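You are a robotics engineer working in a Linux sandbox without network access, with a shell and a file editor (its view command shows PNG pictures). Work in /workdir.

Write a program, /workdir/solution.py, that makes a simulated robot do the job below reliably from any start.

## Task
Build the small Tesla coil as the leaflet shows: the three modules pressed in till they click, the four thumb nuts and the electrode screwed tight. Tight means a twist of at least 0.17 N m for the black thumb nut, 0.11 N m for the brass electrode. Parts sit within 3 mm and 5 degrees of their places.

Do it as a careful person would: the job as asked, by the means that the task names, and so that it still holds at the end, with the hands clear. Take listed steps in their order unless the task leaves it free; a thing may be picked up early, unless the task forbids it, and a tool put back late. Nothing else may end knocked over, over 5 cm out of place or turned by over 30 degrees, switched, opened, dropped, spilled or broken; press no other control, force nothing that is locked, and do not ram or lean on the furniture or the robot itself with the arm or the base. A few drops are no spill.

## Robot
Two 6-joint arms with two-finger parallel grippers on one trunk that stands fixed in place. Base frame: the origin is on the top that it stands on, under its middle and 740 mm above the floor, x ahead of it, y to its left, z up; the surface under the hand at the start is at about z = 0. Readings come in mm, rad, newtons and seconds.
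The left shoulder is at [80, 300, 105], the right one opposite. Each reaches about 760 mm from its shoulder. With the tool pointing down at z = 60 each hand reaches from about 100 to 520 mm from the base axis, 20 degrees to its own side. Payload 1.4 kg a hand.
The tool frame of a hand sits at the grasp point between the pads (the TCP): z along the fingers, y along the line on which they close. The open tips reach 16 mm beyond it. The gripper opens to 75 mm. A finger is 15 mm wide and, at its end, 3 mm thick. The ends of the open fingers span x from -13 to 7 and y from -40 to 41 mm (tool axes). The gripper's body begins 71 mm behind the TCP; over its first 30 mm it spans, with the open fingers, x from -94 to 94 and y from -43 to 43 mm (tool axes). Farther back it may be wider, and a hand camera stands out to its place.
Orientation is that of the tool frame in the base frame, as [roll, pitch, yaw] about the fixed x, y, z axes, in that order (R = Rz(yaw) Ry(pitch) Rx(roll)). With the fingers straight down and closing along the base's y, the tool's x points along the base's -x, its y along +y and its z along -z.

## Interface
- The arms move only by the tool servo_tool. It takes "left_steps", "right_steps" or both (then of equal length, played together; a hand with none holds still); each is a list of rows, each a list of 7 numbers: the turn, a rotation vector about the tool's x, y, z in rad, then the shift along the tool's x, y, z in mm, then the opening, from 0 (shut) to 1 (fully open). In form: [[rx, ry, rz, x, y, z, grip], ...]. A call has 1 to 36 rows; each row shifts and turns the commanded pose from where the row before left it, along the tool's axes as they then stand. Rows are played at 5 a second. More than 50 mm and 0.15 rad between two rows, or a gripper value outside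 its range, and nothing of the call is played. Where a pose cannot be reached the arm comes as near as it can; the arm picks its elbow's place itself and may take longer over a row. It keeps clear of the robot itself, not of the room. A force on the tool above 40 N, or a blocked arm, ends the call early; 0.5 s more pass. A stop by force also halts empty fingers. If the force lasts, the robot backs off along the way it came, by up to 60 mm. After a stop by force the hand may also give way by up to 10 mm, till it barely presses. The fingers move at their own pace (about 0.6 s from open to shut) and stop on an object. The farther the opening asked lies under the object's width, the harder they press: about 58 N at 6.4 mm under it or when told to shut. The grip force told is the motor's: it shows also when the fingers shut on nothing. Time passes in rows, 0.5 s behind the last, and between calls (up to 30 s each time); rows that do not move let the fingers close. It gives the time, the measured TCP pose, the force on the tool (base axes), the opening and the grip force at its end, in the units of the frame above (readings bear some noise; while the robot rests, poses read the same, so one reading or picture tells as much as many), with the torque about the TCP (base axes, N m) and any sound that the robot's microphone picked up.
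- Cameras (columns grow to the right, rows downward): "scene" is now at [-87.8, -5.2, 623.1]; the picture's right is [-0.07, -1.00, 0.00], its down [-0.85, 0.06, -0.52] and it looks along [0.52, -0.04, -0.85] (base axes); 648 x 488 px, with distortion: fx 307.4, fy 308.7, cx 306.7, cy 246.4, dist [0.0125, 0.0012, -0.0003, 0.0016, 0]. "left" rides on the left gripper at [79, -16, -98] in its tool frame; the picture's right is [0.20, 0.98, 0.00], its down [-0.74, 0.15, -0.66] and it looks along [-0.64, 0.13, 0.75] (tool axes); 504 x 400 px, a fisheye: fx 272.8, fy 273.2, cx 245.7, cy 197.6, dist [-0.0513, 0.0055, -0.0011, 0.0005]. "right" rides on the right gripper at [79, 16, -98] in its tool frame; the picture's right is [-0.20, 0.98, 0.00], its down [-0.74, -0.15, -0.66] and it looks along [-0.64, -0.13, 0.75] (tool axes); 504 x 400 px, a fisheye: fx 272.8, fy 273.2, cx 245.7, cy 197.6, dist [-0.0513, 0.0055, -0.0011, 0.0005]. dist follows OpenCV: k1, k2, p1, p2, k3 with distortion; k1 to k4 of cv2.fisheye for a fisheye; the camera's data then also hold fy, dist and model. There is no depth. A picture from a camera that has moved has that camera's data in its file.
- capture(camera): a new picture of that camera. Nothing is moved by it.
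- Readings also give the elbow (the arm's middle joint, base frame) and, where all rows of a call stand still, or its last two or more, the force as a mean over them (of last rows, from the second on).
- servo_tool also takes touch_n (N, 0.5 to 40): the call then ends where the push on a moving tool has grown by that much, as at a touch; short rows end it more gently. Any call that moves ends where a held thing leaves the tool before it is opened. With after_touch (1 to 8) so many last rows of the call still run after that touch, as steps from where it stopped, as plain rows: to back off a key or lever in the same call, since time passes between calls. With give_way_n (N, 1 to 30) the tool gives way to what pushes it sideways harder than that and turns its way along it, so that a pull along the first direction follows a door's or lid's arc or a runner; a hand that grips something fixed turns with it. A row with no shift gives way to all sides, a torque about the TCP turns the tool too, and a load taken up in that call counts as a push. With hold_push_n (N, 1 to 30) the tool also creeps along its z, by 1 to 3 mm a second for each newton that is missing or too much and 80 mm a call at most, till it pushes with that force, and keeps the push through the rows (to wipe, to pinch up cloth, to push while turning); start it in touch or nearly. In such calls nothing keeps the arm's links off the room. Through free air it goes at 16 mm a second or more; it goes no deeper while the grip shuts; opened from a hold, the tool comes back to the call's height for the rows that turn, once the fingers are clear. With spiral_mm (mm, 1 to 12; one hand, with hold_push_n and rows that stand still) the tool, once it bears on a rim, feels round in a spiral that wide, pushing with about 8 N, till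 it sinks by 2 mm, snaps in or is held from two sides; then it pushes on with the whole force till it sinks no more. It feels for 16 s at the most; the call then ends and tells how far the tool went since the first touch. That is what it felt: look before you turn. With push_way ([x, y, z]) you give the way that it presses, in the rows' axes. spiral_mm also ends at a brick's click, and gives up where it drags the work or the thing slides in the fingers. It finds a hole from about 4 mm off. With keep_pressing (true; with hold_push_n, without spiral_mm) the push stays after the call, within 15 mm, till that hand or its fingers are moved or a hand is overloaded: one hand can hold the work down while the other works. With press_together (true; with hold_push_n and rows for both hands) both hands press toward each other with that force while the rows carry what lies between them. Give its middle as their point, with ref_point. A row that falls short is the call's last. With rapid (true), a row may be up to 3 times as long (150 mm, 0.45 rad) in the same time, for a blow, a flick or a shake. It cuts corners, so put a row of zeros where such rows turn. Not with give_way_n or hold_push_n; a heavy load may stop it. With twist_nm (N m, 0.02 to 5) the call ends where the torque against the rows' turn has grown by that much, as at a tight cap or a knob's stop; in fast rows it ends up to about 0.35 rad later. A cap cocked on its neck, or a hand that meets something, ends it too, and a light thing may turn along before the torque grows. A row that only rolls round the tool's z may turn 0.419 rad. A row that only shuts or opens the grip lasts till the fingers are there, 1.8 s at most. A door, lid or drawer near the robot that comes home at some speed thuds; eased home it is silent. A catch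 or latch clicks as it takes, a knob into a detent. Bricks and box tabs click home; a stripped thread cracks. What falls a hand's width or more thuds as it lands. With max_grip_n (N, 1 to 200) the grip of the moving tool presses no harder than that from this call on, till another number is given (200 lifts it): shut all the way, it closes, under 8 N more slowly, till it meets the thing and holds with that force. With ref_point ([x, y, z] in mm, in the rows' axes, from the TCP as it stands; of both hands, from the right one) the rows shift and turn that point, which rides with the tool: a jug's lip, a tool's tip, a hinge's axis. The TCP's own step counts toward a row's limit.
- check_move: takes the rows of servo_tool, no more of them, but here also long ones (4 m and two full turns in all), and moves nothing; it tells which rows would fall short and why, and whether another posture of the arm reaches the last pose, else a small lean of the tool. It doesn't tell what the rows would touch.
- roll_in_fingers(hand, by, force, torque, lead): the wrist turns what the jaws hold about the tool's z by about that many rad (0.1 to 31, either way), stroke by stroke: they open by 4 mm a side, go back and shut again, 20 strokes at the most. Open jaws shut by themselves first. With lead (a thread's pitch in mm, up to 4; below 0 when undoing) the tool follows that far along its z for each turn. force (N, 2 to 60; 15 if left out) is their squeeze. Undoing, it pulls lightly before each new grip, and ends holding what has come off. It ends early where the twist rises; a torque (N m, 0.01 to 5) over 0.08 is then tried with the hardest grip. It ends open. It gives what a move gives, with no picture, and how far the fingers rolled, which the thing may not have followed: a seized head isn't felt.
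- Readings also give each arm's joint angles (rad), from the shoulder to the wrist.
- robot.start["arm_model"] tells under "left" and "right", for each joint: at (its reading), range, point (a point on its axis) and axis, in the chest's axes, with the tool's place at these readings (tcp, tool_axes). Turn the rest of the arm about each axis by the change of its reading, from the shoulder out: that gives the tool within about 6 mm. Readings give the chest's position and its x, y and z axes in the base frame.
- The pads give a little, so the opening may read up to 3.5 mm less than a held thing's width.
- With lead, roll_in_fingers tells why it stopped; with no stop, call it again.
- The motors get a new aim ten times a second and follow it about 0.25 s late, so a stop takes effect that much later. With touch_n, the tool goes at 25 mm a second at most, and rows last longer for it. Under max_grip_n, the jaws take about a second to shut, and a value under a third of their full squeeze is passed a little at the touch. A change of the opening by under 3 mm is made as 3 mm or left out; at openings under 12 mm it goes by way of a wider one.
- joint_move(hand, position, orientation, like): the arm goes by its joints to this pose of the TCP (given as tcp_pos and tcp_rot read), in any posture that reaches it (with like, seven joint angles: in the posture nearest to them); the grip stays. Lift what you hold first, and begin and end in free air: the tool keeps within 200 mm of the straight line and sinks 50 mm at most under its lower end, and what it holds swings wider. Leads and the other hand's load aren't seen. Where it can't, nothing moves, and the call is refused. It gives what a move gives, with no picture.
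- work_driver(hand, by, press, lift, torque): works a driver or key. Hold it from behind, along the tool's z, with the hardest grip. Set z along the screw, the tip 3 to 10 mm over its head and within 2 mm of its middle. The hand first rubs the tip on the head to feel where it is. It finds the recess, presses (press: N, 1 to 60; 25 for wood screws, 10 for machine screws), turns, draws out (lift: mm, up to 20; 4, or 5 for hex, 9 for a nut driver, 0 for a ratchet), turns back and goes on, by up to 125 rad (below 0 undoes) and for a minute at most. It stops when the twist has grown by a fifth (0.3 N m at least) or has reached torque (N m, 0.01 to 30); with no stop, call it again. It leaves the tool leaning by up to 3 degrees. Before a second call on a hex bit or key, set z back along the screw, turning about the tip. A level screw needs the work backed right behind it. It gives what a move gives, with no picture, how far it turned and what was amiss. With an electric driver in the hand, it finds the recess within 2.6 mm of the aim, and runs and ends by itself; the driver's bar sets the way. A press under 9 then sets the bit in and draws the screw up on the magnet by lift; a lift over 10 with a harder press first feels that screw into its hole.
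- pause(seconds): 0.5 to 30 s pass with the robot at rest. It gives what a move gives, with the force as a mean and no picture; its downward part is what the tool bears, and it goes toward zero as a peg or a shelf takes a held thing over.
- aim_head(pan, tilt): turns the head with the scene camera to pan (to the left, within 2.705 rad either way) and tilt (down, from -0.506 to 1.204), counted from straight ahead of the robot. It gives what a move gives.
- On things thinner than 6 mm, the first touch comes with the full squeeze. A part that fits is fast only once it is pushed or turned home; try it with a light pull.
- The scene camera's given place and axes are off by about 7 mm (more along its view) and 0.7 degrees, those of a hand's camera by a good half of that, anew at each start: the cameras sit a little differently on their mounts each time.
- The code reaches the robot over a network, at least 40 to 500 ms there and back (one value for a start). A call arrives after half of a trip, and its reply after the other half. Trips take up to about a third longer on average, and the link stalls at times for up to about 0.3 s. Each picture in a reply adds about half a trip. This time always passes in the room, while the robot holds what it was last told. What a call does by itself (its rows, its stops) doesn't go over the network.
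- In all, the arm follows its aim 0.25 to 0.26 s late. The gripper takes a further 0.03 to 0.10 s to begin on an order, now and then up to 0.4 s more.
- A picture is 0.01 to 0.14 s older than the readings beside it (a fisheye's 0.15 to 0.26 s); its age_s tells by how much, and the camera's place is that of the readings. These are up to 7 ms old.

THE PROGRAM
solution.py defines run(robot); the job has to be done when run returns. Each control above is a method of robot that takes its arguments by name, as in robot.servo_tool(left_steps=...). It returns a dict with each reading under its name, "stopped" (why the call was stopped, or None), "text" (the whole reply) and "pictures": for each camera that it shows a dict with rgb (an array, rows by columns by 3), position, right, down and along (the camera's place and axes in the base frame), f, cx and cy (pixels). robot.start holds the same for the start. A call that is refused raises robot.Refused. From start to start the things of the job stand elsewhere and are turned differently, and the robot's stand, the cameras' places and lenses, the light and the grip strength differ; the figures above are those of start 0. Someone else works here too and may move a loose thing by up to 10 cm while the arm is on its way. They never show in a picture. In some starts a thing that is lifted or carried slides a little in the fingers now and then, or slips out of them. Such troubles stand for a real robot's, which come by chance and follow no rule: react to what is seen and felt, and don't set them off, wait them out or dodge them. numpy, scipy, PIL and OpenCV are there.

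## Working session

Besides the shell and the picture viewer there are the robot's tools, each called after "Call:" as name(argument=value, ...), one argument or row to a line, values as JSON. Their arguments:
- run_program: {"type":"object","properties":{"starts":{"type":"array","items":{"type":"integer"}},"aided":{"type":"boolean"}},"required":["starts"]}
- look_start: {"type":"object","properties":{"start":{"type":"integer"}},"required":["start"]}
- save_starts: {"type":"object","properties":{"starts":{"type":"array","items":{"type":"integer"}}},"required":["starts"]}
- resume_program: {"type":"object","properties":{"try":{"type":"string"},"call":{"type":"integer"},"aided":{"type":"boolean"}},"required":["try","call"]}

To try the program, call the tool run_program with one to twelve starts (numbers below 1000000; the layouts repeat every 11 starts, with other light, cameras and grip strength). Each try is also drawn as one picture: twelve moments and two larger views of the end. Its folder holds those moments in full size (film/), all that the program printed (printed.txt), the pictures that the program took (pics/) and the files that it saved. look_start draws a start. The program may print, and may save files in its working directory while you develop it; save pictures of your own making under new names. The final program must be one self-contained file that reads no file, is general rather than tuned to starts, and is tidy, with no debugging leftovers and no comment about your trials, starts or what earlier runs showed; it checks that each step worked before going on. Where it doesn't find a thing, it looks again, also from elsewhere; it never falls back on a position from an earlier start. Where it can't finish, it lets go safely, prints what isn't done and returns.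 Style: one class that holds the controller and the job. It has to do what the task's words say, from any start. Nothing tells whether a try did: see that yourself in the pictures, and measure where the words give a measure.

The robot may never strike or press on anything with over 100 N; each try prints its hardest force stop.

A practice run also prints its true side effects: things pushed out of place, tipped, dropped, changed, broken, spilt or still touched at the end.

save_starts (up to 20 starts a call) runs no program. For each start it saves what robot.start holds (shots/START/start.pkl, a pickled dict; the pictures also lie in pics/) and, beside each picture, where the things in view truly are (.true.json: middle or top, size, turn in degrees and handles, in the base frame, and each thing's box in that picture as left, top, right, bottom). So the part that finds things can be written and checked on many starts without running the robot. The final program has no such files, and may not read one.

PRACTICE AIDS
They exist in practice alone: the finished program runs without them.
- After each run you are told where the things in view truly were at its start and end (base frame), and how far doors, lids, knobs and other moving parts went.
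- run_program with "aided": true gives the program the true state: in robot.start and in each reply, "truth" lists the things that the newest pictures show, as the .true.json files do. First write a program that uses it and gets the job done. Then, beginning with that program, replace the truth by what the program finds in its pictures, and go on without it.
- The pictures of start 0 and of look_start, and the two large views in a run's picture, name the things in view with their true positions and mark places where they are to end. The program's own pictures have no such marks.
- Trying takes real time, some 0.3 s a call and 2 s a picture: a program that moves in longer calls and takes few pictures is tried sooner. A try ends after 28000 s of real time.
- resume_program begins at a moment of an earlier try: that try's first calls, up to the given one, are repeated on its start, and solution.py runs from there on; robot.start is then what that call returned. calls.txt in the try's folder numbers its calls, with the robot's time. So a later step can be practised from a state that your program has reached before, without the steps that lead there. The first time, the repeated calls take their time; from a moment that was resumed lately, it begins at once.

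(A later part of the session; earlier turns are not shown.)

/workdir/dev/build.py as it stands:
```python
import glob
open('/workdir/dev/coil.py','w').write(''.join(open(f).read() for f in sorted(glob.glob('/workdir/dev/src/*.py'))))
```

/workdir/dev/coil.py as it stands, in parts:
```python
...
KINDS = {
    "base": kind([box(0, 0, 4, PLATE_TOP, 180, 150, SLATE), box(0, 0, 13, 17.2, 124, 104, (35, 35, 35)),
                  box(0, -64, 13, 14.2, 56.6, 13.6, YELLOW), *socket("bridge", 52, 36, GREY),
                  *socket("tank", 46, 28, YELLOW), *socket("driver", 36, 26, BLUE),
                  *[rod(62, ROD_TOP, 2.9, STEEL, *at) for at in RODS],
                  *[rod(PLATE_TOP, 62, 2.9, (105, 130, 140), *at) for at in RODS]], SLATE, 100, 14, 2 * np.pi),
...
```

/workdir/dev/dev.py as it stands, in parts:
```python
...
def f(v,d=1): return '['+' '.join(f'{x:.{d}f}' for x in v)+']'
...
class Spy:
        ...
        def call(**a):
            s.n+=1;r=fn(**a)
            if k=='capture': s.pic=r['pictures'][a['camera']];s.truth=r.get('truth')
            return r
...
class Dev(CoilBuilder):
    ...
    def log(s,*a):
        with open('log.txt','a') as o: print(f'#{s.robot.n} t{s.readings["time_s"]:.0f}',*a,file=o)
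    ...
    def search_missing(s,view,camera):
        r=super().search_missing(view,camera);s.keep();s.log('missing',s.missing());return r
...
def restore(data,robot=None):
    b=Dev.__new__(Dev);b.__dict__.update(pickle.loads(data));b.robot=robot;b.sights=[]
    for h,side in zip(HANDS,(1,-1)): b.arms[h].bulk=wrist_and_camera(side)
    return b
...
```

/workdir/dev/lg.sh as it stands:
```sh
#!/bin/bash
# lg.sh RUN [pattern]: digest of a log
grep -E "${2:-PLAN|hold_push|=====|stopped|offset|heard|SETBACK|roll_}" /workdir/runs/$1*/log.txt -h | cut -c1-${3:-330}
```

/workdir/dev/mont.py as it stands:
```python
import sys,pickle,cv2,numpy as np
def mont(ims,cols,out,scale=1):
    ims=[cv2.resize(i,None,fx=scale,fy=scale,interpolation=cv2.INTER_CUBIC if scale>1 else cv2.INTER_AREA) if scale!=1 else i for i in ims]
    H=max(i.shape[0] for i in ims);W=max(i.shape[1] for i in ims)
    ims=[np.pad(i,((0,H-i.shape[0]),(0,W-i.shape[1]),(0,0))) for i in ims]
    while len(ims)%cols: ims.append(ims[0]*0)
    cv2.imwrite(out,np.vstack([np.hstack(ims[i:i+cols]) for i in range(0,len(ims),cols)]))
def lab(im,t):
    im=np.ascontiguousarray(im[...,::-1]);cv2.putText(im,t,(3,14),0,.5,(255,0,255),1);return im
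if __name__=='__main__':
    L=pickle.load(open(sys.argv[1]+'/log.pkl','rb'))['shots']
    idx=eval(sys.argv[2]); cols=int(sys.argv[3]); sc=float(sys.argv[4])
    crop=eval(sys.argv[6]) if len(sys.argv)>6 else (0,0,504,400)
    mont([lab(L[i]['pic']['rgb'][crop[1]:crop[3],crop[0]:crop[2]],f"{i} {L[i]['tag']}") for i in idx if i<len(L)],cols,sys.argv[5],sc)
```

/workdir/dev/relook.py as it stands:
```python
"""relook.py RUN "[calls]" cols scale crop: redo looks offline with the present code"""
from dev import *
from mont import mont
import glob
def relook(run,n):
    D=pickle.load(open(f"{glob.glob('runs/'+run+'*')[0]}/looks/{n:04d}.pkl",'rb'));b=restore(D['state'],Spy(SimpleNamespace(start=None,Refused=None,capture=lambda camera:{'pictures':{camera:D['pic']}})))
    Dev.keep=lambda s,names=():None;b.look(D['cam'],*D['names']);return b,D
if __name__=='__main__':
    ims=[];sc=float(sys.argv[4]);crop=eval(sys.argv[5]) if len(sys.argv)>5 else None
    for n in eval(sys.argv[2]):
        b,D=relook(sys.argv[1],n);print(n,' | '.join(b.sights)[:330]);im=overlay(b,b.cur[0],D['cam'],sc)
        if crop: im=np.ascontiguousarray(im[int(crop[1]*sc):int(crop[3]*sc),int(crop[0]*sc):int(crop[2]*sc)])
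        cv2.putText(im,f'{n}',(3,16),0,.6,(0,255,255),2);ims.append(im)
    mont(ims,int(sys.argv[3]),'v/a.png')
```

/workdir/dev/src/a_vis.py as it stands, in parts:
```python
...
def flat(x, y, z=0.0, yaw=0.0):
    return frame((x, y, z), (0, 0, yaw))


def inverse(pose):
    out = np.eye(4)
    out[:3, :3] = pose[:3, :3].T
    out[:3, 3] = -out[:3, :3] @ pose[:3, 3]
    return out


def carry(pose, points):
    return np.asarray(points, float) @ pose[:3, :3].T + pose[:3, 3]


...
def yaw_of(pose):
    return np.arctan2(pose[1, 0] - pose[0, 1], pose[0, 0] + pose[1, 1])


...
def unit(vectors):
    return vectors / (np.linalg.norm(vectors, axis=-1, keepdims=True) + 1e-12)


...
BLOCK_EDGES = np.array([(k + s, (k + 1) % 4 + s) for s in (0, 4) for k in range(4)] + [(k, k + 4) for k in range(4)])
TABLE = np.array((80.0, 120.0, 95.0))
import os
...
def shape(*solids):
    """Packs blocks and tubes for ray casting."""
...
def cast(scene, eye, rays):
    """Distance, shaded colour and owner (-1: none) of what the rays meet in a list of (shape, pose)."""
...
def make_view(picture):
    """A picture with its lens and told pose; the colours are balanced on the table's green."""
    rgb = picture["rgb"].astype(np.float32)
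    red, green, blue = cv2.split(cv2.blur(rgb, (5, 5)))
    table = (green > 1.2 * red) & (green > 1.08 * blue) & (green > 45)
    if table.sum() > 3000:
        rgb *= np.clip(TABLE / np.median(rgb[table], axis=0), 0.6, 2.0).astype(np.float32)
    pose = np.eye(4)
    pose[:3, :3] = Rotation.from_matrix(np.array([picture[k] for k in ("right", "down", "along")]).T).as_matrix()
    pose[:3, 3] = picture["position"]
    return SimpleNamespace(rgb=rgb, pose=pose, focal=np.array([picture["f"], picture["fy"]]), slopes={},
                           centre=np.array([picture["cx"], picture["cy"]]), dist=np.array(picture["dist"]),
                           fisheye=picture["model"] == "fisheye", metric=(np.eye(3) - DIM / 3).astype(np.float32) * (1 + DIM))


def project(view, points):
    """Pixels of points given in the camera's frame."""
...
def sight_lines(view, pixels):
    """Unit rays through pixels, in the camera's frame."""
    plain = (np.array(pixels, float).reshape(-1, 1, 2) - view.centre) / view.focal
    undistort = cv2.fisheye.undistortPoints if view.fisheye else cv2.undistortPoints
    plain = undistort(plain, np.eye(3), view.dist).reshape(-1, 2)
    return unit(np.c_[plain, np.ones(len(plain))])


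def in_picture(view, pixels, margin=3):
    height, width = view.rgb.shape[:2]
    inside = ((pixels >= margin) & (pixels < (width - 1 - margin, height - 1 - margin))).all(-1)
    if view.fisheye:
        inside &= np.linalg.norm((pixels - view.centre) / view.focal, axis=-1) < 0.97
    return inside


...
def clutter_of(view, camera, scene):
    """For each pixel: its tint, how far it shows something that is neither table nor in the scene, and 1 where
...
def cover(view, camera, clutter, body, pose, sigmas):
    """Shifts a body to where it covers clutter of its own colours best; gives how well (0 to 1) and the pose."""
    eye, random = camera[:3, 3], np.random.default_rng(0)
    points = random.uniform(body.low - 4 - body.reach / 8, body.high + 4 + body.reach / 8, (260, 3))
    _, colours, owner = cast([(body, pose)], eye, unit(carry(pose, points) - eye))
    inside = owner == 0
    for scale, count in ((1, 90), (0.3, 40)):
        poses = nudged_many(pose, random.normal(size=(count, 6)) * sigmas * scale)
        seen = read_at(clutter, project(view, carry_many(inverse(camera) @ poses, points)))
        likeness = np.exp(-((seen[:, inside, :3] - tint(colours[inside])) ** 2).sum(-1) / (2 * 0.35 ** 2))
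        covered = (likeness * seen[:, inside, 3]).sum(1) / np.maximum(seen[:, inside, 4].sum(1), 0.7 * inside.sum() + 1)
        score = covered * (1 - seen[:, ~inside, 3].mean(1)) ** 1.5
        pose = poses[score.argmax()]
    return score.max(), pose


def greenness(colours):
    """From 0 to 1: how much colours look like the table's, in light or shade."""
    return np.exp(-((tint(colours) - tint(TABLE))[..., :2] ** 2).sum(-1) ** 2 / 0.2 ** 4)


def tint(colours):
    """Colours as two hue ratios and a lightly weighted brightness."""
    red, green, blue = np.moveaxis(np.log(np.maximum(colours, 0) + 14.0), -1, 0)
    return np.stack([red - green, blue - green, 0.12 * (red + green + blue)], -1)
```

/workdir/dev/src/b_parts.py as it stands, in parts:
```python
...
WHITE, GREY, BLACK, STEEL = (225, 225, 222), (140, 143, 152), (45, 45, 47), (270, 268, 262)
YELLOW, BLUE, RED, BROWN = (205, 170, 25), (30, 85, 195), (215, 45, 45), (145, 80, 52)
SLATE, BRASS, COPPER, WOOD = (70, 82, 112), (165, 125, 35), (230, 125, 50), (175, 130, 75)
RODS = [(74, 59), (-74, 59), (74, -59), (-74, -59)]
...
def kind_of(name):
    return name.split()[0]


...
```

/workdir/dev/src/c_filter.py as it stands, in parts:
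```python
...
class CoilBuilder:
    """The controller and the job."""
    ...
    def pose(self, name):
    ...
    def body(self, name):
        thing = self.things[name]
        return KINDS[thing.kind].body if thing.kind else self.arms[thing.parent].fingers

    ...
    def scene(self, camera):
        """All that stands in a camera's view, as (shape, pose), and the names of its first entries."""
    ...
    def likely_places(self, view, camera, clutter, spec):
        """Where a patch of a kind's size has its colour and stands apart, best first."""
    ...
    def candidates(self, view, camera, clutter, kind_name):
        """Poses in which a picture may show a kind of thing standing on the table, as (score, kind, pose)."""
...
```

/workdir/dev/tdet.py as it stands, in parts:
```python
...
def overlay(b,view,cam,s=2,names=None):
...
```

View /workdir/v/a.png

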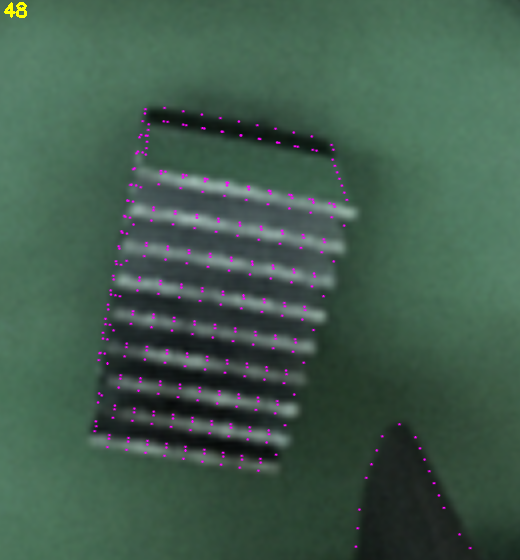

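```bash
cd /workdir; python3 - <<'E'
p='/workdir/dev/src/a_vis.py';s=open(p).read()
s=s.replace("np.stack([red - green, blue - green, 0.12 * (red + green + blue)], -1)","np.stack([np.tanh(red - green), np.tanh(blue - green), 0.1 * (red + green + blue)], -1)")
open(p,'w').write(s)
E
python3 dev/build.py; cat > /tmp/t.py <<'E'
import sys; sys.path.insert(0,'/workdir/dev')
from dev import *
import glob,collections
for pat in ('scene','left'):
  acc=collections.defaultdict(list)
  for fn in glob.glob('runs/00[68]*/looks/*.pkl'):
    D=pickle.load(open(fn,'rb'))
    if D['cam']!=pat: continue
    b=restore(D['after']);v=make_view(D['pic']);eye=b.pose(pat+' camera');sc,nn=b.scene(pat)
    H,W=v.rgb.shape[:2];px=np.stack(np.meshgrid(np.arange(0,W,1 if pat=='scene' else 3),np.arange(0,H,1 if pat=='scene' else 3)),-1).reshape(-1,2);px=px[in_picture(v,px)]
    _,col,own=cast(sc,eye[:3,3],sight_lines(v,px)@eye[:3,:3].T);rgb=v.rgb[px[:,1],px[:,0]]
    for i,n in enumerate(nn):
        m=(own==i)&np.isfinite(col[:,0])
        for c in np.unique(np.round(col[m]/8)*8,axis=0):
            k=m&(np.round(col/8)*8==c).all(1)
            acc[(kind_of(n),*c.astype(int))].append(rgb[k])
  o=collections.defaultdict(list)
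  for k,v in acc.items():
    v=np.vstack(v);o[k[0]].append((len(v),f'{f(k[1:],0)}>{f(np.median(v,0),0)}'))
  for k,v in o.items():
    if k not in('left','right','base'): print(pat,k,*[x[1] for x in sorted(v,reverse=True)[:3]])
E
python3 /tmp/t.py
```

```text
scene leaflet [240 240 232]>[165 191 174] [328 328 312]>[169 195 178]
scene deck [144 80 48]>[99 69 43] [224 224 224]>[178 201 187] [88 48 32]>[58 59 40]
scene rack [176 128 72]>[105 94 55] [104 80 48]>[43 42 20]
scene insulator [136 136 136]>[114 128 109] [224 224 224]>[178 206 188] [48 48 48]>[79 90 78]
scene toroid [192 192 192]>[133 154 140] [112 112 112]>[103 122 107] [168 168 168]>[113 131 118]
scene secondary [136 72 32]>[109 71 31] [224 224 224]>[179 208 194] [136 136 136]>[145 161 143]
scene primary [136 136 136]>[94 106 96] [128 24 24]>[103 35 29] [224 224 224]>[122 143 129]
scene tank [208 168 24]>[156 154 41] [120 104 16]>[96 93 20]
scene driver [16 48 120]>[14 39 75] [32 88 192]>[47 89 142]
scene bridge [72 80 80]>[97 117 112] [200 200 200]>[86 110 101] [48 48 48]>[40 62 49]
scene electrode [96 72 24]>[43 49 13] [168 128 32]>[107 100 41] [128 96 24]>[81 74 20]
scene collar [168 128 32]>[125 119 49] [96 72 24]>[36 40 7] [32 24 8]>[67 50 0]
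scene nut [56 56 56]>[40 50 45] [32 32 40]>[18 26 20] [8 8 8]>[11 13 11]
left leaflet [240 240 232]>[170 191 176] [200 200 192]>[194 216 201]
left deck [144 80 48]>[101 69 43] [88 48 32]>[35 30 17] [136 136 136]>[126 136 125]
left rack [176 128 72]>[153 140 91] [104 80 48]>[52 50 25]
left insulator [224 224 224]>[229 257 245] [136 136 136]>[131 142 115] [48 48 48]>[78 84 72]
left toroid [112 112 112]>[133 149 137] [192 192 192]>[144 162 149] [168 168 168]>[133 150 140]
left secondary [136 72 32]>[126 77 35] [136 136 136]>[108 115 100]
left tank [208 168 24]>[162 151 24] [120 104 16]>[127 114 16]
left driver [32 88 192]>[39 90 166] [16 48 120]>[19 53 113]
left bridge [48 48 48]>[57 84 70] [72 80 80]>[52 64 62] [200 200 200]>[112 131 126]
left nut [56 56 56]>[36 41 40] [32 32 32]>[18 26 21] [8 8 8]>[2 5 4]
left electrode [96 72 24]>[56 64 22] [168 128 32]>[105 96 42] [128 96 24]>[131 125 59]
left collar [96 72 24]>[43 45 12] [168 128 32]>[64 62 25] [32 24 8]>[94 87 40]
```

```bash
cd /workdir; python3 - <<'E'
p='/workdir/dev/src/a_vis.py';s=open(p).read()
s=s.replace("TABLE = np.array((80.0, 120.0, 95.0))","TABLE = np.array((100.0, 132.0, 113.0))").replace("** 2 / 0.2 ** 4)","** 2 / 0.17 ** 4)").replace("0.6, 2.0).astype","0.6, 2.4).astype")
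open(p,'w').write(s)
p='/workdir/dev/src/b_parts.py';s=open(p).read()
s=s.replace("(205, 170, 25), (30, 85, 195), (215, 45, 45), (145, 80, 52)","(205, 170, 32), (45, 95, 195), (205, 55, 50), (135, 77, 52)").replace("(165, 125, 35), (230, 125, 50), (175, 130, 75)","(150, 120, 48), (240, 130, 60), (165, 130, 82)")
open(p,'w').write(s)
E
python3 dev/build.py; export OMP_NUM_THREADS=1; (python3 dev/tdet.py "range(6)" 1 > /tmp/d0 2>&1 & python3 dev/tdet.py "range(6,12)" 1 > /tmp/d1 2>&1; wait); cat /tmp/d0 /tmp/d1
```

```text
0 12 bas 66 dec 91 rac 73 tor 79 sec 78 pri 54 tan 30/-103d dri 51 bri 49 ins 0 ele 57 col 51 nut 70/107 nut 64/16 nut 58 nut 57/17
1 10 bas 58 dec 77 rac 69 tor 72 sec 71 pri NO tan 34 dri 39 bri 45/4d ins 0 ele 41 col 29 nut 67 nut 52 nut 49 nut 48
2 9 bas 77 dec 90 rac 45 tor 68 sec 66 pri 47 tan 30/28d dri 35/14d bri 48/5d ins 0 ele 44 col NO nut 60 nut 59/92 nut 57 nut 52
3 9 bas 65 dec 86 rac 64 tor 59 sec 41 pri NO tan 39 dri 50 bri 40 ins 0 ele NO col 45 nut 77 nut 72 nut 70 nut 65
4 10 bas 55 dec 75 rac 66 tor 66 sec 42 pri NO tan 38/19d dri 32/79d bri 45 ins 0 ele 40 col 36 nut 70/182 nut 62 nut 48 nut 43
5 10 bas 59 dec 82 rac 70 tor 45 sec 48 pri 51 tan 38/23d dri 40/5d bri 50/3d ins 0 ele 52 col 54 nut 58 nut 57 nut 55/64 nut 54
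6 11 bas 47 dec 78 rac 65 tor 67 sec 71 pri 53 tan 31/27d dri 25/15d bri 49 ins 0 ele 48 col 31 nut 73 nut 66/92 nut 61 nut 52
7 10 bas 54 dec 80 rac 63 tor 77 sec 51 pri 47 tan 40/-23d dri 30/31d bri 49/-4d ins 0 ele 49 col 50 nut 54/71 nut 49 nut 47 nut 43
8 10 bas 61 dec 81 rac 68 tor 74 sec 68 pri 57 tan 38/18d dri 43 bri 59 ins 0 ele NO col 45 nut 78 nut 77 nut 70 nut 68
9 9 bas 70 dec 89 rac 56 tor 71 sec 33 pri 48 tan 39/35d dri 37 bri 48 ins 0 ele 50 col 54 nut 52 nut 46/160 nut 45 nut 45
10 10 bas 69 dec 73 rac 67 tor 57 sec 44 pri 54 tan 36/4d dri 31/48d bri 48/3d ins 0 ele 49 col NO nut 73/87 nut 55 nut 53 nut 47
11 11 bas 68 dec 91 rac 73 tor 78 sec 73 pri 52 tan 32/-23d dri 48 bri 44 ins 0 ele 56 col 55 nut 67/101 nut 57 nut 48 nut 48
```

```bash
cd /workdir; cat > /tmp/t.py <<'E'
import sys; sys.path.insert(0,'/workdir/dev')
from dev import *
D=pickle.load(open(f'runs/004_start9/log.pkl','rb'));q=D['shots'][1];b=CoilBuilder(SimpleNamespace(start=D['start']));b.readings.update(q['r']);v=make_view(q['pic']);b.search_missing(v,'scene')
print([(t['centre'],t['yaw']) for t in q['r']['truth'] if 'tank' in t['name']],b.pose('tank')[:3,3])
b.things['tank'].lost=True;eye=b.pose('scene camera');cl=clutter_of(v,eye,b.scene('scene')[0])
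print(b.likely_places(v,'scene',cl,KINDS['tank']))
for s,k,p in b.candidates(v,'scene',cl,'tank'): print(round(s,2),p[:3,3],round(np.degrees(yaw_of(p))))
x,y=b.likely_places(v,'scene',cl,KINDS['tank'])[0]
for yaw in range(-180,0,20):
    s,p=cover(v,eye,cl,KINDS['tank'].body,flat(x,y,0,np.radians(yaw)),np.array([7,7,0,0,0,.13]));print(yaw,round(s,2),p[:2,3])
u,w=project(v,carry(inverse(eye),[x,y,20])).astype(int);print(v.rgb[w-12:w+13:3,u].astype(int).T,cl[w-12:w+13:3,u].T.round(2),sep='\n')
E
python3 /tmp/t.py
```

```text
[([410.0, 122.0, 17.0], -79.0)] [410.9 121.1  -0. ]
[(np.float64(408.0), np.float64(124.0)), (np.float64(432.0), np.float64(128.0)), (np.float64(404.0), np.float64(100.0)), (np.float64(416.0), np.float64(148.0)), (np.float64(384.0), np.float64(124.0))]
0.35 [416.4 120.3   0. ] -131
0.3 [415.  132.9   0. ] -10
0.34 [416.9 120.1   0. ] -132
0.29 [417.1 132.2   0. ] -20
0.33 [417.  119.9   0. ] -133
0.36 [415.7 120.6   0. ] -123
0.3 [415.4 133.1   0. ] -11
0.3 [417.2 132.    0. ] -21
0.39 [411.3 120.9   0. ] -115
0.37 [410.9 121.1   0. ] -106
0.26 [413.4 112.4   0. ] -14
0.28 [404.9 118.2   0. ] -37
0.29 [417.4 132.    0. ] -21
0.29 [417.5 131.3   0. ] -24
0.25 [418.4 135.2   0. ] 1
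0.35 [416.7 120.2   0. ] -129
0.29 [414.9 134.4   0. ] -9
0.26 [406.6 118.5   0. ] -32
0.33 [417.3 120.1   0. ] -133
0.22 [417.8 136.    0. ] 12
-180 0.41 [404.6 111.3]
-160 0.4 [422.4 111.9]
-140 0.56 [418.2 117.3]
-120 0.56 [415.1 118.4]
-100 0.5 [411.2 122.2]
-80 0.4 [410.9 117.4]
-60 0.42 [416.  130.7]
-40 0.49 [421.5 134. ]
-20 0.51 [415.4 133.3]
[[210  76 260 266 171 158  85  85  98]
 [207  81 224 226 136 125  83 108 128]
 [209  44  75  59   5  13  40  94 110]]
[[ 0.  -0.1  0.1  0.2  0.2  0.2  0.  -0.2 -0.2]
 [ 0.  -0.4 -0.8 -0.8 -1.  -0.9 -0.5 -0.1 -0.1]
 [ 1.6  1.3  1.6  1.5  1.3  1.3  1.3  1.4  1.5]
 [ 0.   0.   1.   1.   1.   1.   1.   0.   0. ]
 [ 0.   0.   1.   1.   1.   1.   1.   1.   1. ]]
```

```bash
cd /workdir; python3 - <<'E'
p='/workdir/dev/src/a_vis.py';s=open(p).read()
a=s.index("    points = random.uniform(body.low - 4");b=s.index("    for scale, count in ((1, 90)")
s=s[:a]+'''    margin = 6 * np.linalg.norm(pose[:3, 3] - eye) / view.focal[0] + body.reach / 10
    points = random.uniform(body.low - margin, body.high + margin, (320, 3))
    rays = unit(carry(pose, points) - eye)
    _, colours, owner = cast([(body, pose)], eye, rays)
    blurred = unit(rays + 1.6 / view.focal[0] * np.vstack([camera[:3, :2].T, -camera[:3, :2].T])[:, None])
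    inside, around = owner == 0, (cast([(body, pose)], eye, blurred.reshape(-1, 3))[2].reshape(4, -1) < 0).all(0) & (owner < 0)
'''+s[b:]
s=s.replace("seen[:, ~inside, 3].mean(1)","seen[:, around, 3].mean(1)")
open(p,'w').write(s)
E
python3 dev/build.py; export OMP_NUM_THREADS=1; (python3 dev/tdet.py "range(6)" 1 > /tmp/d0 2>&1 & python3 dev/tdet.py "range(6,12)" 1 > /tmp/d1 2>&1; wait); cat /tmp/d0 /tmp/d1
```

```text
0 12 bas 71 dec 96 rac 83 tor 77 sec 85 pri 68 tan 54/-10d dri 82 bri 53 ins 0 ele 69 col 77 nut 69/107 nut 60/17 nut 55 nut 51/17
1 11 bas 52 dec 79 rac 81 tor 66 sec 77 pri NO tan 51 dri 64 bri 46 ins 0 ele 55 col 66 nut 61 nut 51 nut 49 nut 41
2 11 bas 78 dec 94 rac 70 tor 76 sec 86 pri 72 tan 65 dri 72/3d bri 55 ins 0 ele 64 col NO nut 61/92 nut 59 nut 49 nut 47
3 11 bas 67 dec 93 rac 73 tor 65 sec 61 pri NO tan 71 dri 89 bri 46 ins 0 ele NO col 69 nut 73 nut 73 nut 71 nut 67
4 10 bas 56 dec 83 rac 76 tor 71 sec 44 pri NO tan 66 dri 75/-7d bri 49 ins 0 ele 57 col 35 nut 69/182 nut 60 nut 48 nut 47
5 11 bas 64 dec 95 rac 78 tor 57 sec 58 pri 76 tan 64 dri 61 bri 55 ins 0 ele 67 col 72 nut 61 nut 57 nut 55 nut 54/64
6 11 bas 50 dec 80 rac 77 tor 72 sec 74 pri 67 tan 54/-8d dri 48/-6d bri 49 ins 0 ele 65 col 60 nut 69 nut 61/92 nut 60 nut 53
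7 11 bas 60 dec 98 rac 72 tor 80 sec 72 pri 75 tan 66 dri 63 bri 55 ins 0 ele 64 col 77 nut 53/72 nut 47 nut 45 nut 41
8 12 bas 66 dec 92 rac 80 tor 78 sec 72 pri 72 tan 62 dri 76 bri 61 ins 0 ele NO col 75 nut 76 nut 69 nut 69 nut 69
9 11 bas 68 dec 99 rac 76 tor 78 sec 33 pri 71 tan 63/15d dri 65 bri 47 ins 0 ele 68 col 85 nut 51 nut 43/160 nut 41 nut 40
10 11 bas 72 dec 93 rac 77 tor 63 sec 58 pri 74 tan 65 dri 76 bri 54 ins 0 ele 61 col NO nut 71/87 nut 56 nut 50 nut 43
11 12 bas 71 dec 97 rac 82 tor 79 sec 80 pri 65 tan 58 dri 77 bri 46 ins 0 ele 66 col 78 nut 65/101 nut 54 nut 46 nut 46
```

Call:
run_program(
  starts=[0,1,7],
)

```text
start 0: the program crashed; ended at 60 s after 30 calls; force stops 0; side effects: none; picture: runs/009_start0/film.png
truly, at the start (base frame, mm): coil base middle [231.0, 28.0, 41.0], turned -75.0 degrees; white insulator middle [261.0, 266.0, 34.0], turned -89.0 degrees; white insulator middle [311.0, 266.0, 34.0], turned -89.0 degrees; white insulator middle [361.0, 267.0, 34.0], turned -89.0 degrees; white insulator middle [411.0, 267.0, 34.0], turned -89.0 degrees; brown deck plate middle [246.0, -190.0, 16.0], turned -87.0 degrees; red primary coil middle [283.0, -387.0, 17.0], turned -95.0 degrees; slim secondary coil middle [378.0, -109.0, 72.0], turned -95.0 degrees; brass collar middle [198.0, -369.0, 6.0], turned -61.0 degrees; small toroid middle [401.0, -234.0, 14.0], turned -86.0 degrees; finned bridge module middle [134.0, 184.0, 17.0], turned -102.0 degrees; yellow tank capacitor middle [258.0, 181.0, 17.0], turned -120.0 degrees; blue driver module middle [400.0, 182.0, 13.0], turned -101.0 degrees; black thumb nut middle [410.0, 369.0, 7.0], turned -144.0 degrees; black thumb nut middle [190.0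, 240.0, 7.0], turned 148.0 degrees; black thumb nut middle [289.0, 337.0, 7.0], turned -163.0 degrees
truly, at the end (base frame, mm): coil base middle [231.0, 28.0, 41.0], turned -75.0 degrees; white insulator middle [261.0, 266.0, 34.0], turned -89.0 degrees; white insulator middle [311.0, 266.0, 34.0], turned -89.0 degrees; white insulator middle [361.0, 267.0, 34.0], turned -89.0 degrees; brown deck plate middle [246.0, -190.0, 16.0], turned -87.0 degrees; red primary coil middle [283.0, -387.0, 17.0], turned -95.0 degrees; slim secondary coil middle [378.0, -109.0, 72.0], turned -95.0 degrees; brass collar middle [198.0, -369.0, 6.0], turned -61.0 degrees; small toroid middle [401.0, -234.0, 14.0], turned -86.0 degrees; finned bridge module middle [134.0, 184.0, 17.0], turned -102.0 degrees; yellow tank capacitor middle [258.0, 181.0, 17.0], turned -120.0 degrees; blue driver module middle [198.0, 19.0, 31.0], turned -75.0 degrees; black thumb nut middle [410.0, 369.0, 7.0], turned -144.0 degrees; black thumb nut middle [190.0, 240.0, 7.0], turned 148.0 degrees; black thumb nut middle [289.0, 337.0, 7.0], turned -163.0 degrees; black thumb nut middle [190.0, 353.0, 7.0], turned -171.0 degrees
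driver offset [0.6 -0.2 -1.2]
Traceback (most recent call last):
  File "solution.py", line 8, in run
    while not b.fit(name,seat): pass
              ~~~~~^^^^^^^^^^^
  File "/workdir/dev/coil.py", line 1253, in fit
    self.take(name, plan)
    ~~~~~~~~~^^^^^^^^^^^^
  File "/workdir/dev/coil.py", line 1166, in take
    raise Setback(f"the {name} is not where it was")
coil.Setback: the tank is not where it was

start 1: the program crashed; ended at 25 s after 7 calls; force stops 0; side effects: none; picture: runs/009_start1/film.png
truly, at the start (base frame, mm): coil base middle [253.0, -181.0, 41.0], turned -91.0 degrees; white insulator middle [257.0, 40.0, 34.0], turned -85.0 degrees; white insulator middle [307.0, 44.0, 34.0], turned -85.0 degrees; white insulator middle [357.0, 49.0, 34.0], turned -85.0 degrees; white insulator middle [407.0, 54.0, 34.0], turned -85.0 degrees; brown deck plate middle [260.0, -390.0, 16.0], turned -90.0 degrees; red primary coil middle [304.0, -563.0, 17.0], turned -62.0 degrees; slim secondary coil middle [420.0, -213.0, 72.0], turned -111.0 degrees; brass collar middle [139.0, -490.0, 6.0], turned -106.0 degrees; small toroid middle [465.0, -326.0, 14.0], turned -53.0 degrees; finned bridge module middle [101.0, -78.0, 17.0], turned -71.0 degrees; yellow tank capacitor middle [260.0, -41.0, 17.0], turned -108.0 degrees; blue driver module middle [312.0, -24.0, 13.0], turned -78.0 degrees; black thumb nut middle [376.0, 184.0, 7.0], turned 172.0 degrees; black thumb nut middle [374.0, 111.0, 7.0], turned -162.0 degrees; black thumb nut middle [331.0, 161.0, 7.0], turned -175.0 degrees
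truly, at the end (base frame, mm): coil base middle [253.0, -181.0, 41.0], turned -91.0 degrees; white insulator middle [257.0, 40.0, 34.0], turned -85.0 degrees; white insulator middle [307.0, 44.0, 34.0], turned -85.0 degrees; white insulator middle [357.0, 49.0, 34.0], turned -85.0 degrees; white insulator middle [407.0, 54.0, 34.0], turned -85.0 degrees; brown deck plate middle [260.0, -390.0, 16.0], turned -90.0 degrees; red primary coil middle [304.0, -563.0, 17.0], turned -62.0 degrees; slim secondary coil middle [420.0, -213.0, 72.0], turned -111.0 degrees; brass collar middle [139.0, -490.0, 6.0], turned -106.0 degrees; finned bridge module middle [101.0, -78.0, 17.0], turned -71.0 degrees; yellow tank capacitor middle [260.0, -41.0, 17.0], turned -108.0 degrees; blue driver module middle [312.0, -24.0, 13.0], turned -78.0 degrees; black thumb nut middle [376.0, 184.0, 7.0], turned 172.0 degrees; black thumb nut middle [374.0, 111.0, 7.0], turned -162.0 degrees; black thumb nut middle [331.0, 161.0, 7.0], turned -175.0 degrees; black thumb nut middle [160.0, 73.0, 7.0], turned -147.0 degrees
Traceback (most recent call last):
  File "solution.py", line 8, in run
    while not b.fit(name,seat): pass
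              ~~~~~^^^^^^^^^^^
  File "/workdir/dev/coil.py", line 1253, in fit
    self.take(name, plan)
    ~~~~~~~~~^^^^^^^^^^^^
  File "/workdir/dev/coil.py", line 1166, in take
    raise Setback(f"the {name} is not where it was")
coil.Setback: the driver is not where it was

start 7: the program crashed; ended at 28 s after 10 calls; force stops 0; side effects: none; picture: runs/009_start7/film.png
truly, at the start (base frame, mm): coil base middle [267.0, 125.0, 41.0], turned -100.0 degrees; white insulator middle [232.0, 368.0, 34.0], turned -91.0 degrees; white insulator middle [282.0, 367.0, 34.0], turned -91.0 degrees; white insulator middle [332.0, 366.0, 34.0], turned -91.0 degrees; brown deck plate middle [201.0, -96.0, 16.0], turned -83.0 degrees; red primary coil middle [395.0, -256.0, 17.0], turned -91.0 degrees; slim secondary coil middle [461.0, 73.0, 72.0], turned -93.0 degrees; brass collar middle [290.0, -224.0, 6.0], turned -111.0 degrees; small toroid middle [431.0, -71.0, 14.0], turned -119.0 degrees; finned bridge module middle [145.0, 245.0, 17.0], turned -93.0 degrees; yellow tank capacitor middle [222.0, 304.0, 17.0], turned -108.0 degrees; blue driver module middle [405.0, 142.0, 13.0], turned -93.0 degrees; black thumb nut middle [401.0, 417.0, 7.0], turned 150.0 degrees; black thumb nut middle [340.0, 439.0, 7.0], turned 159.0 degrees; black thumb nut middle [258.0, 438.0, 7.0], turned -151.0 degrees; brass electrode middle [353.0, -185.0, 22.0], turned 157.0 degrees
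truly, at the end (base frame, mm): coil base middle [267.0, 125.0, 41.0], turned -100.0 degrees; white insulator middle [182.0, 370.0, 34.0], turned -91.0 degrees; white insulator middle [282.0, 367.0, 34.0], turned -91.0 degrees; white insulator middle [332.0, 366.0, 34.0], turned -91.0 degrees; brown deck plate middle [201.0, -96.0, 16.0], turned -83.0 degrees; red primary coil middle [395.0, -256.0, 17.0], turned -91.0 degrees; slim secondary coil middle [461.0, 73.0, 72.0], turned -93.0 degrees; brass collar middle [290.0, -224.0, 6.0], turned -111.0 degrees; small toroid middle [431.0, -71.0, 14.0], turned -119.0 degrees; finned bridge module middle [145.0, 245.0, 17.0], turned -93.0 degrees; yellow tank capacitor middle [222.0, 304.0, 17.0], turned -108.0 degrees; blue driver module middle [405.0, 142.0, 13.0], turned -93.0 degrees; black thumb nut middle [177.0, 429.0, 7.0], turned -153.0 degrees; brass electrode middle [353.0, -185.0, 22.0], turned 157.0 degrees; coil leaflet middle [549.0, 329.0, 133.0], turned -85.0 degrees; insulator rack middle [257.0, 368.0, 11.0], turned -91.0 degrees
Traceback (most recent call last):
  File "solution.py", line 8, in run
    while not b.fit(name,seat): pass
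              ~~~~~^^^^^^^^^^^
  File "/workdir/dev/coil.py", line 1253, in fit
    self.take(name, plan)
    ~~~~~~~~~^^^^^^^^^^^^
  File "/workdir/dev/coil.py", line 1166, in take
    raise Setback(f"the {name} is not where it was")
coil.Setback: the driver is not where it was
```

```bash
cd /workdir; for s in 0 1 7; do echo start $s; dev/lg.sh 009_start$s "hold_push|offset|stopped" | sed -E "s/miss \[[^]]*\]//; s/'stopped': 'stopped in row . \([a-z ]*\)://; s/; the commanded[^']*//; s/servo//; s/'hold_push_n'/F/; s/'spiral_mm'/sp/" | tail -10; done
```

```text
start 0
#21 t48  l 3 {F: 25, sp: 3} d [0.1 -0.6 -14.7][0.0 -0.5 -0.4]  F [0 -1 7] M [-0.10 -0.02 0.00] w 18.7 g 58.4 { it sank and bears again, or is held from two sides', ' since the first touch': [-0.2, 0.0, -6.3], 'he
#24 t50 driver offset [0.6 -0.2 -1.2]
start 1
start 7
```

```bash
cd /workdir; for s in 0 1 7; do grep LOOK runs/009_start$s/log.txt | tail -3 | cut -c1-260; done; cat > dev/multi.py <<'E'
"""multi.py cols scale crop RUN:call[:r|:a] ... (r = redo with the present code, a = no overlay)"""
from relook import *
ims=[];sc=float(sys.argv[2]);crop=eval(sys.argv[3])
for a in sys.argv[4:]:
    run,n,*m=a.split(':');n=int(n)
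    if m==['r']: b,D=relook(run,n);print(a,' | '.join(b.sights)[:250])
    else: D=pickle.load(open(f"{glob.glob('runs/'+run+'*')[0]}/looks/{n:04d}.pkl",'rb'));b=restore(D['after'])
    im=overlay(b,make_view(D['pic']),D['cam'],sc,['none'] if m==['a'] else None)
    if crop: im=np.ascontiguousarray(im[int(crop[1]*sc):int(crop[3]*sc),int(crop[0]*sc):int(crop[2]*sc)])
    cv2.putText(im,a,(3,16),0,.6,(0,255,255),2);ims.append(im)
mont(ims,int(sys.argv[1]),'v/a.png')
E
python3 dev/multi.py 3 3 "(160,60,360,250)" 009_start0:30 009_start1:7 009_start7:10
```

```text
#26 t56 LOOK left lef m0.78 n125 s0.4 [0.0 0.0 0.0][0.0 0.0 -0.0] | tan m0.40 n100 s1.3 [-1.5 0.4 -1.8][0.2 0.2 -0.5] | ins1 m0.93 n43 s1.3 [-0.2 -1.3 -0.5][0.0 0.0 0.0] | bas m0.52 n304 s1.6 [0.1 -0.2 -1.3]
#28 t58 LOOK left lef m0.79 n135 s0.4 [0.0 -0.0 0.0][0.0 -0.0 -0.0] | tan m0.37 n103 s0.8 [-0.2 -0.3 0.2][-0.0 -0.0 0.1] | rac!NO m0.32 n22 s1.2 [-0.0 -0.5 -0.1][-0.0 -0.0 0.1] | ins1 m0.83 n93 s2.0 [0.1 -0.7 -0.2] | bas m0.52 n258 s2.3 [-0.9 0.0 -0.3]
#30 t60 LOOK left lef m0.63 n135 s0.3 [-0.0 -0.0 0.0][-0.0 0.0 -0.0] | tan!NO m0.20 n113 s1.0 [0.3 0.0 -0.4][-0.0 0.0 -0.1] | rac m0.42 n45 s1.2 [0.1 0.6 -0.2][0.0 0.0 0.0] | ins2 m0.92 n44 s1.4 [-0.1 0.0 -0.6] | ins1 m0.67 n160 s1.3 [0.1 -0.1 -0.2] | bas m0.4
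#2 t4 LOOK scene rac m0.53 n104 s0.1 [0.7 0.2 -0.4][0.0 0.0 -0.0] | dec m0.68 n166 s0.7 [2.3 -2.2 -3.0][0.2 -0.0 0.1] | bas m0.59 n253 s0.5 [1.3 -1.9 -0.5][0.1 0.0 0.2] | sec m0.63 n106 s0.3 [0.7 -0.2 -0.4] | tor m0.53 n193 s0.2 [-0.6 0.7 0.1] | pri m0.53 n119
#4 t22 LOOK right rig m0.60 n157 s1.8 [3.5 3.4 -4.0][-0.0 -0.1 0.0] | dri m0.53 n98 s1.4 [-10.1 12.7 -0.9][1.9 0.7 -0.9] | bas m0.62 n292 s2.3 [4.5 -2.7 -3.4][1.4 0.4 1.8] | rac m0.69 n127 s0.9 [0.6 0.6 -0.5] | tan m0.47 n112 s0.6 [0.1 0.6 -0.1]
#7 t25 LOOK right rig m0.60 n155 s0.2 [0.0 0.0 -0.1][-0.0 0.0 0.0] | dri!NO m0.23 n104 s0.6 [0.1 0.3 0.1][-0.0 -0.0 -0.1] | bas m0.50 n184 s2.9 [-0.1 1.4 -0.4][0.1 0.0 -0.1] | rac m0.69 n139 s3.1 [-0.1 0.5 1.2] | tan m0.49 n112 s1.5 [-0.5 0.0 -0.1]
#4 t21 LOOK left lef m0.71 n153 s1.7 [-3.0 0.4 -2.9][-0.1 0.3 -0.2] | dri m0.56 n110 s1.5 [-11.5 -0.8 -5.7][1.4 1.3 2.5] | sec m0.49 n196 s1.4 [3.6 0.5 1.6][-0.1 -0.2 1.5] | bas m0.51 n664 s2.1 [1.0 0.8 0.8]
#7 t24 LOOK left lef m0.60 n154 s0.4 [0.0 -0.0 -0.1][-0.0 0.0 0.0] | dri m0.44 n99 s1.8 [0.7 0.8 0.2][-0.0 -0.0 0.2] | sec m0.40 n205 s2.3 [-0.5 -0.2 -0.6][0.1 -0.1 -0.1] | bas m0.52 n657 s2.4 [0.0 -0.5 0.8]
#10 t27 LOOK left lef m0.47 n156 s0.2 [0.0 0.0 -0.0][-0.0 0.0 -0.0] | dri!NO m0.30 n111 s0.7 [-0.2 -0.2 -0.2][0.0 -0.0 0.1] | sec m0.40 n201 s2.2 [0.9 0.1 0.2][-0.0 -0.1 0.0] | bas m0.52 n587 s2.7 [-0.5 -0.8 0.3]
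```

View /workdir/v/a.png

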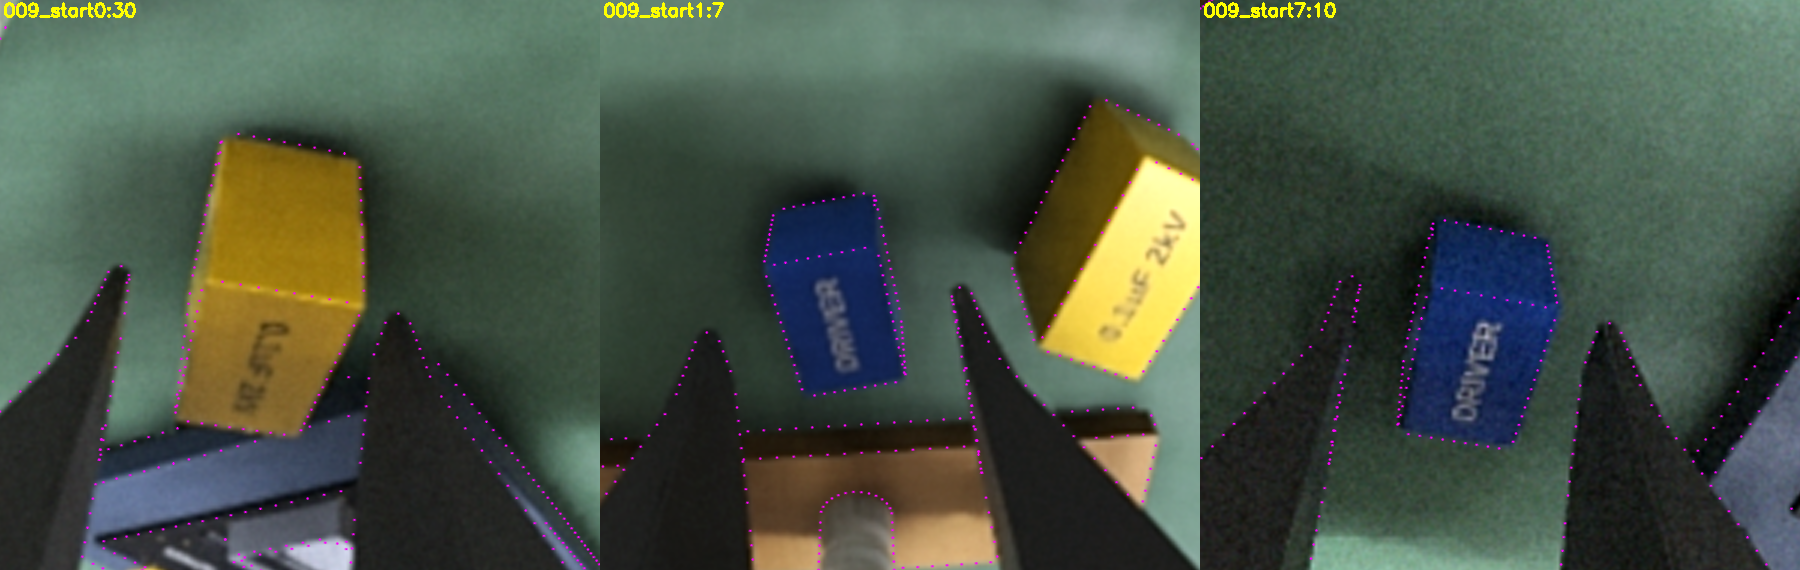

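```bash
cd /workdir; ls dev dev/src runs; wc -l dev/src/*.py dev/dev.py
```

```text
dev:
__pycache__
ba.py
build.py
cal0.py
cams3.pkl
cams3b.pkl
coil.py
dev.py
ex.py
fing.py
geo.py
kin.py
kinfit.py
lg.sh
mont.py
multi.py
probe.pkl
relook.py
show.py
src
tarm.py
tdet.py
tplan.py
vis.py
why.py

dev/src:
a_vis.py
b_parts.py
c_filter.py
d_motion.py
e_job.py

runs:
002_start0
003_start0
004_start0
004_start1
004_start10
004_start11
004_start2
004_start3
004_start4
004_start5
004_start6
004_start7
004_start8
004_start9
005_start1
006_start0
007_start0
008_start0
009_start0
009_start1
009_start7
  466 dev/src/a_vis.py
  186 dev/src/b_parts.py
  272 dev/src/c_filter.py
  134 dev/src/d_motion.py
  200 dev/src/e_job.py
   66 dev/dev.py
 1324 total
```

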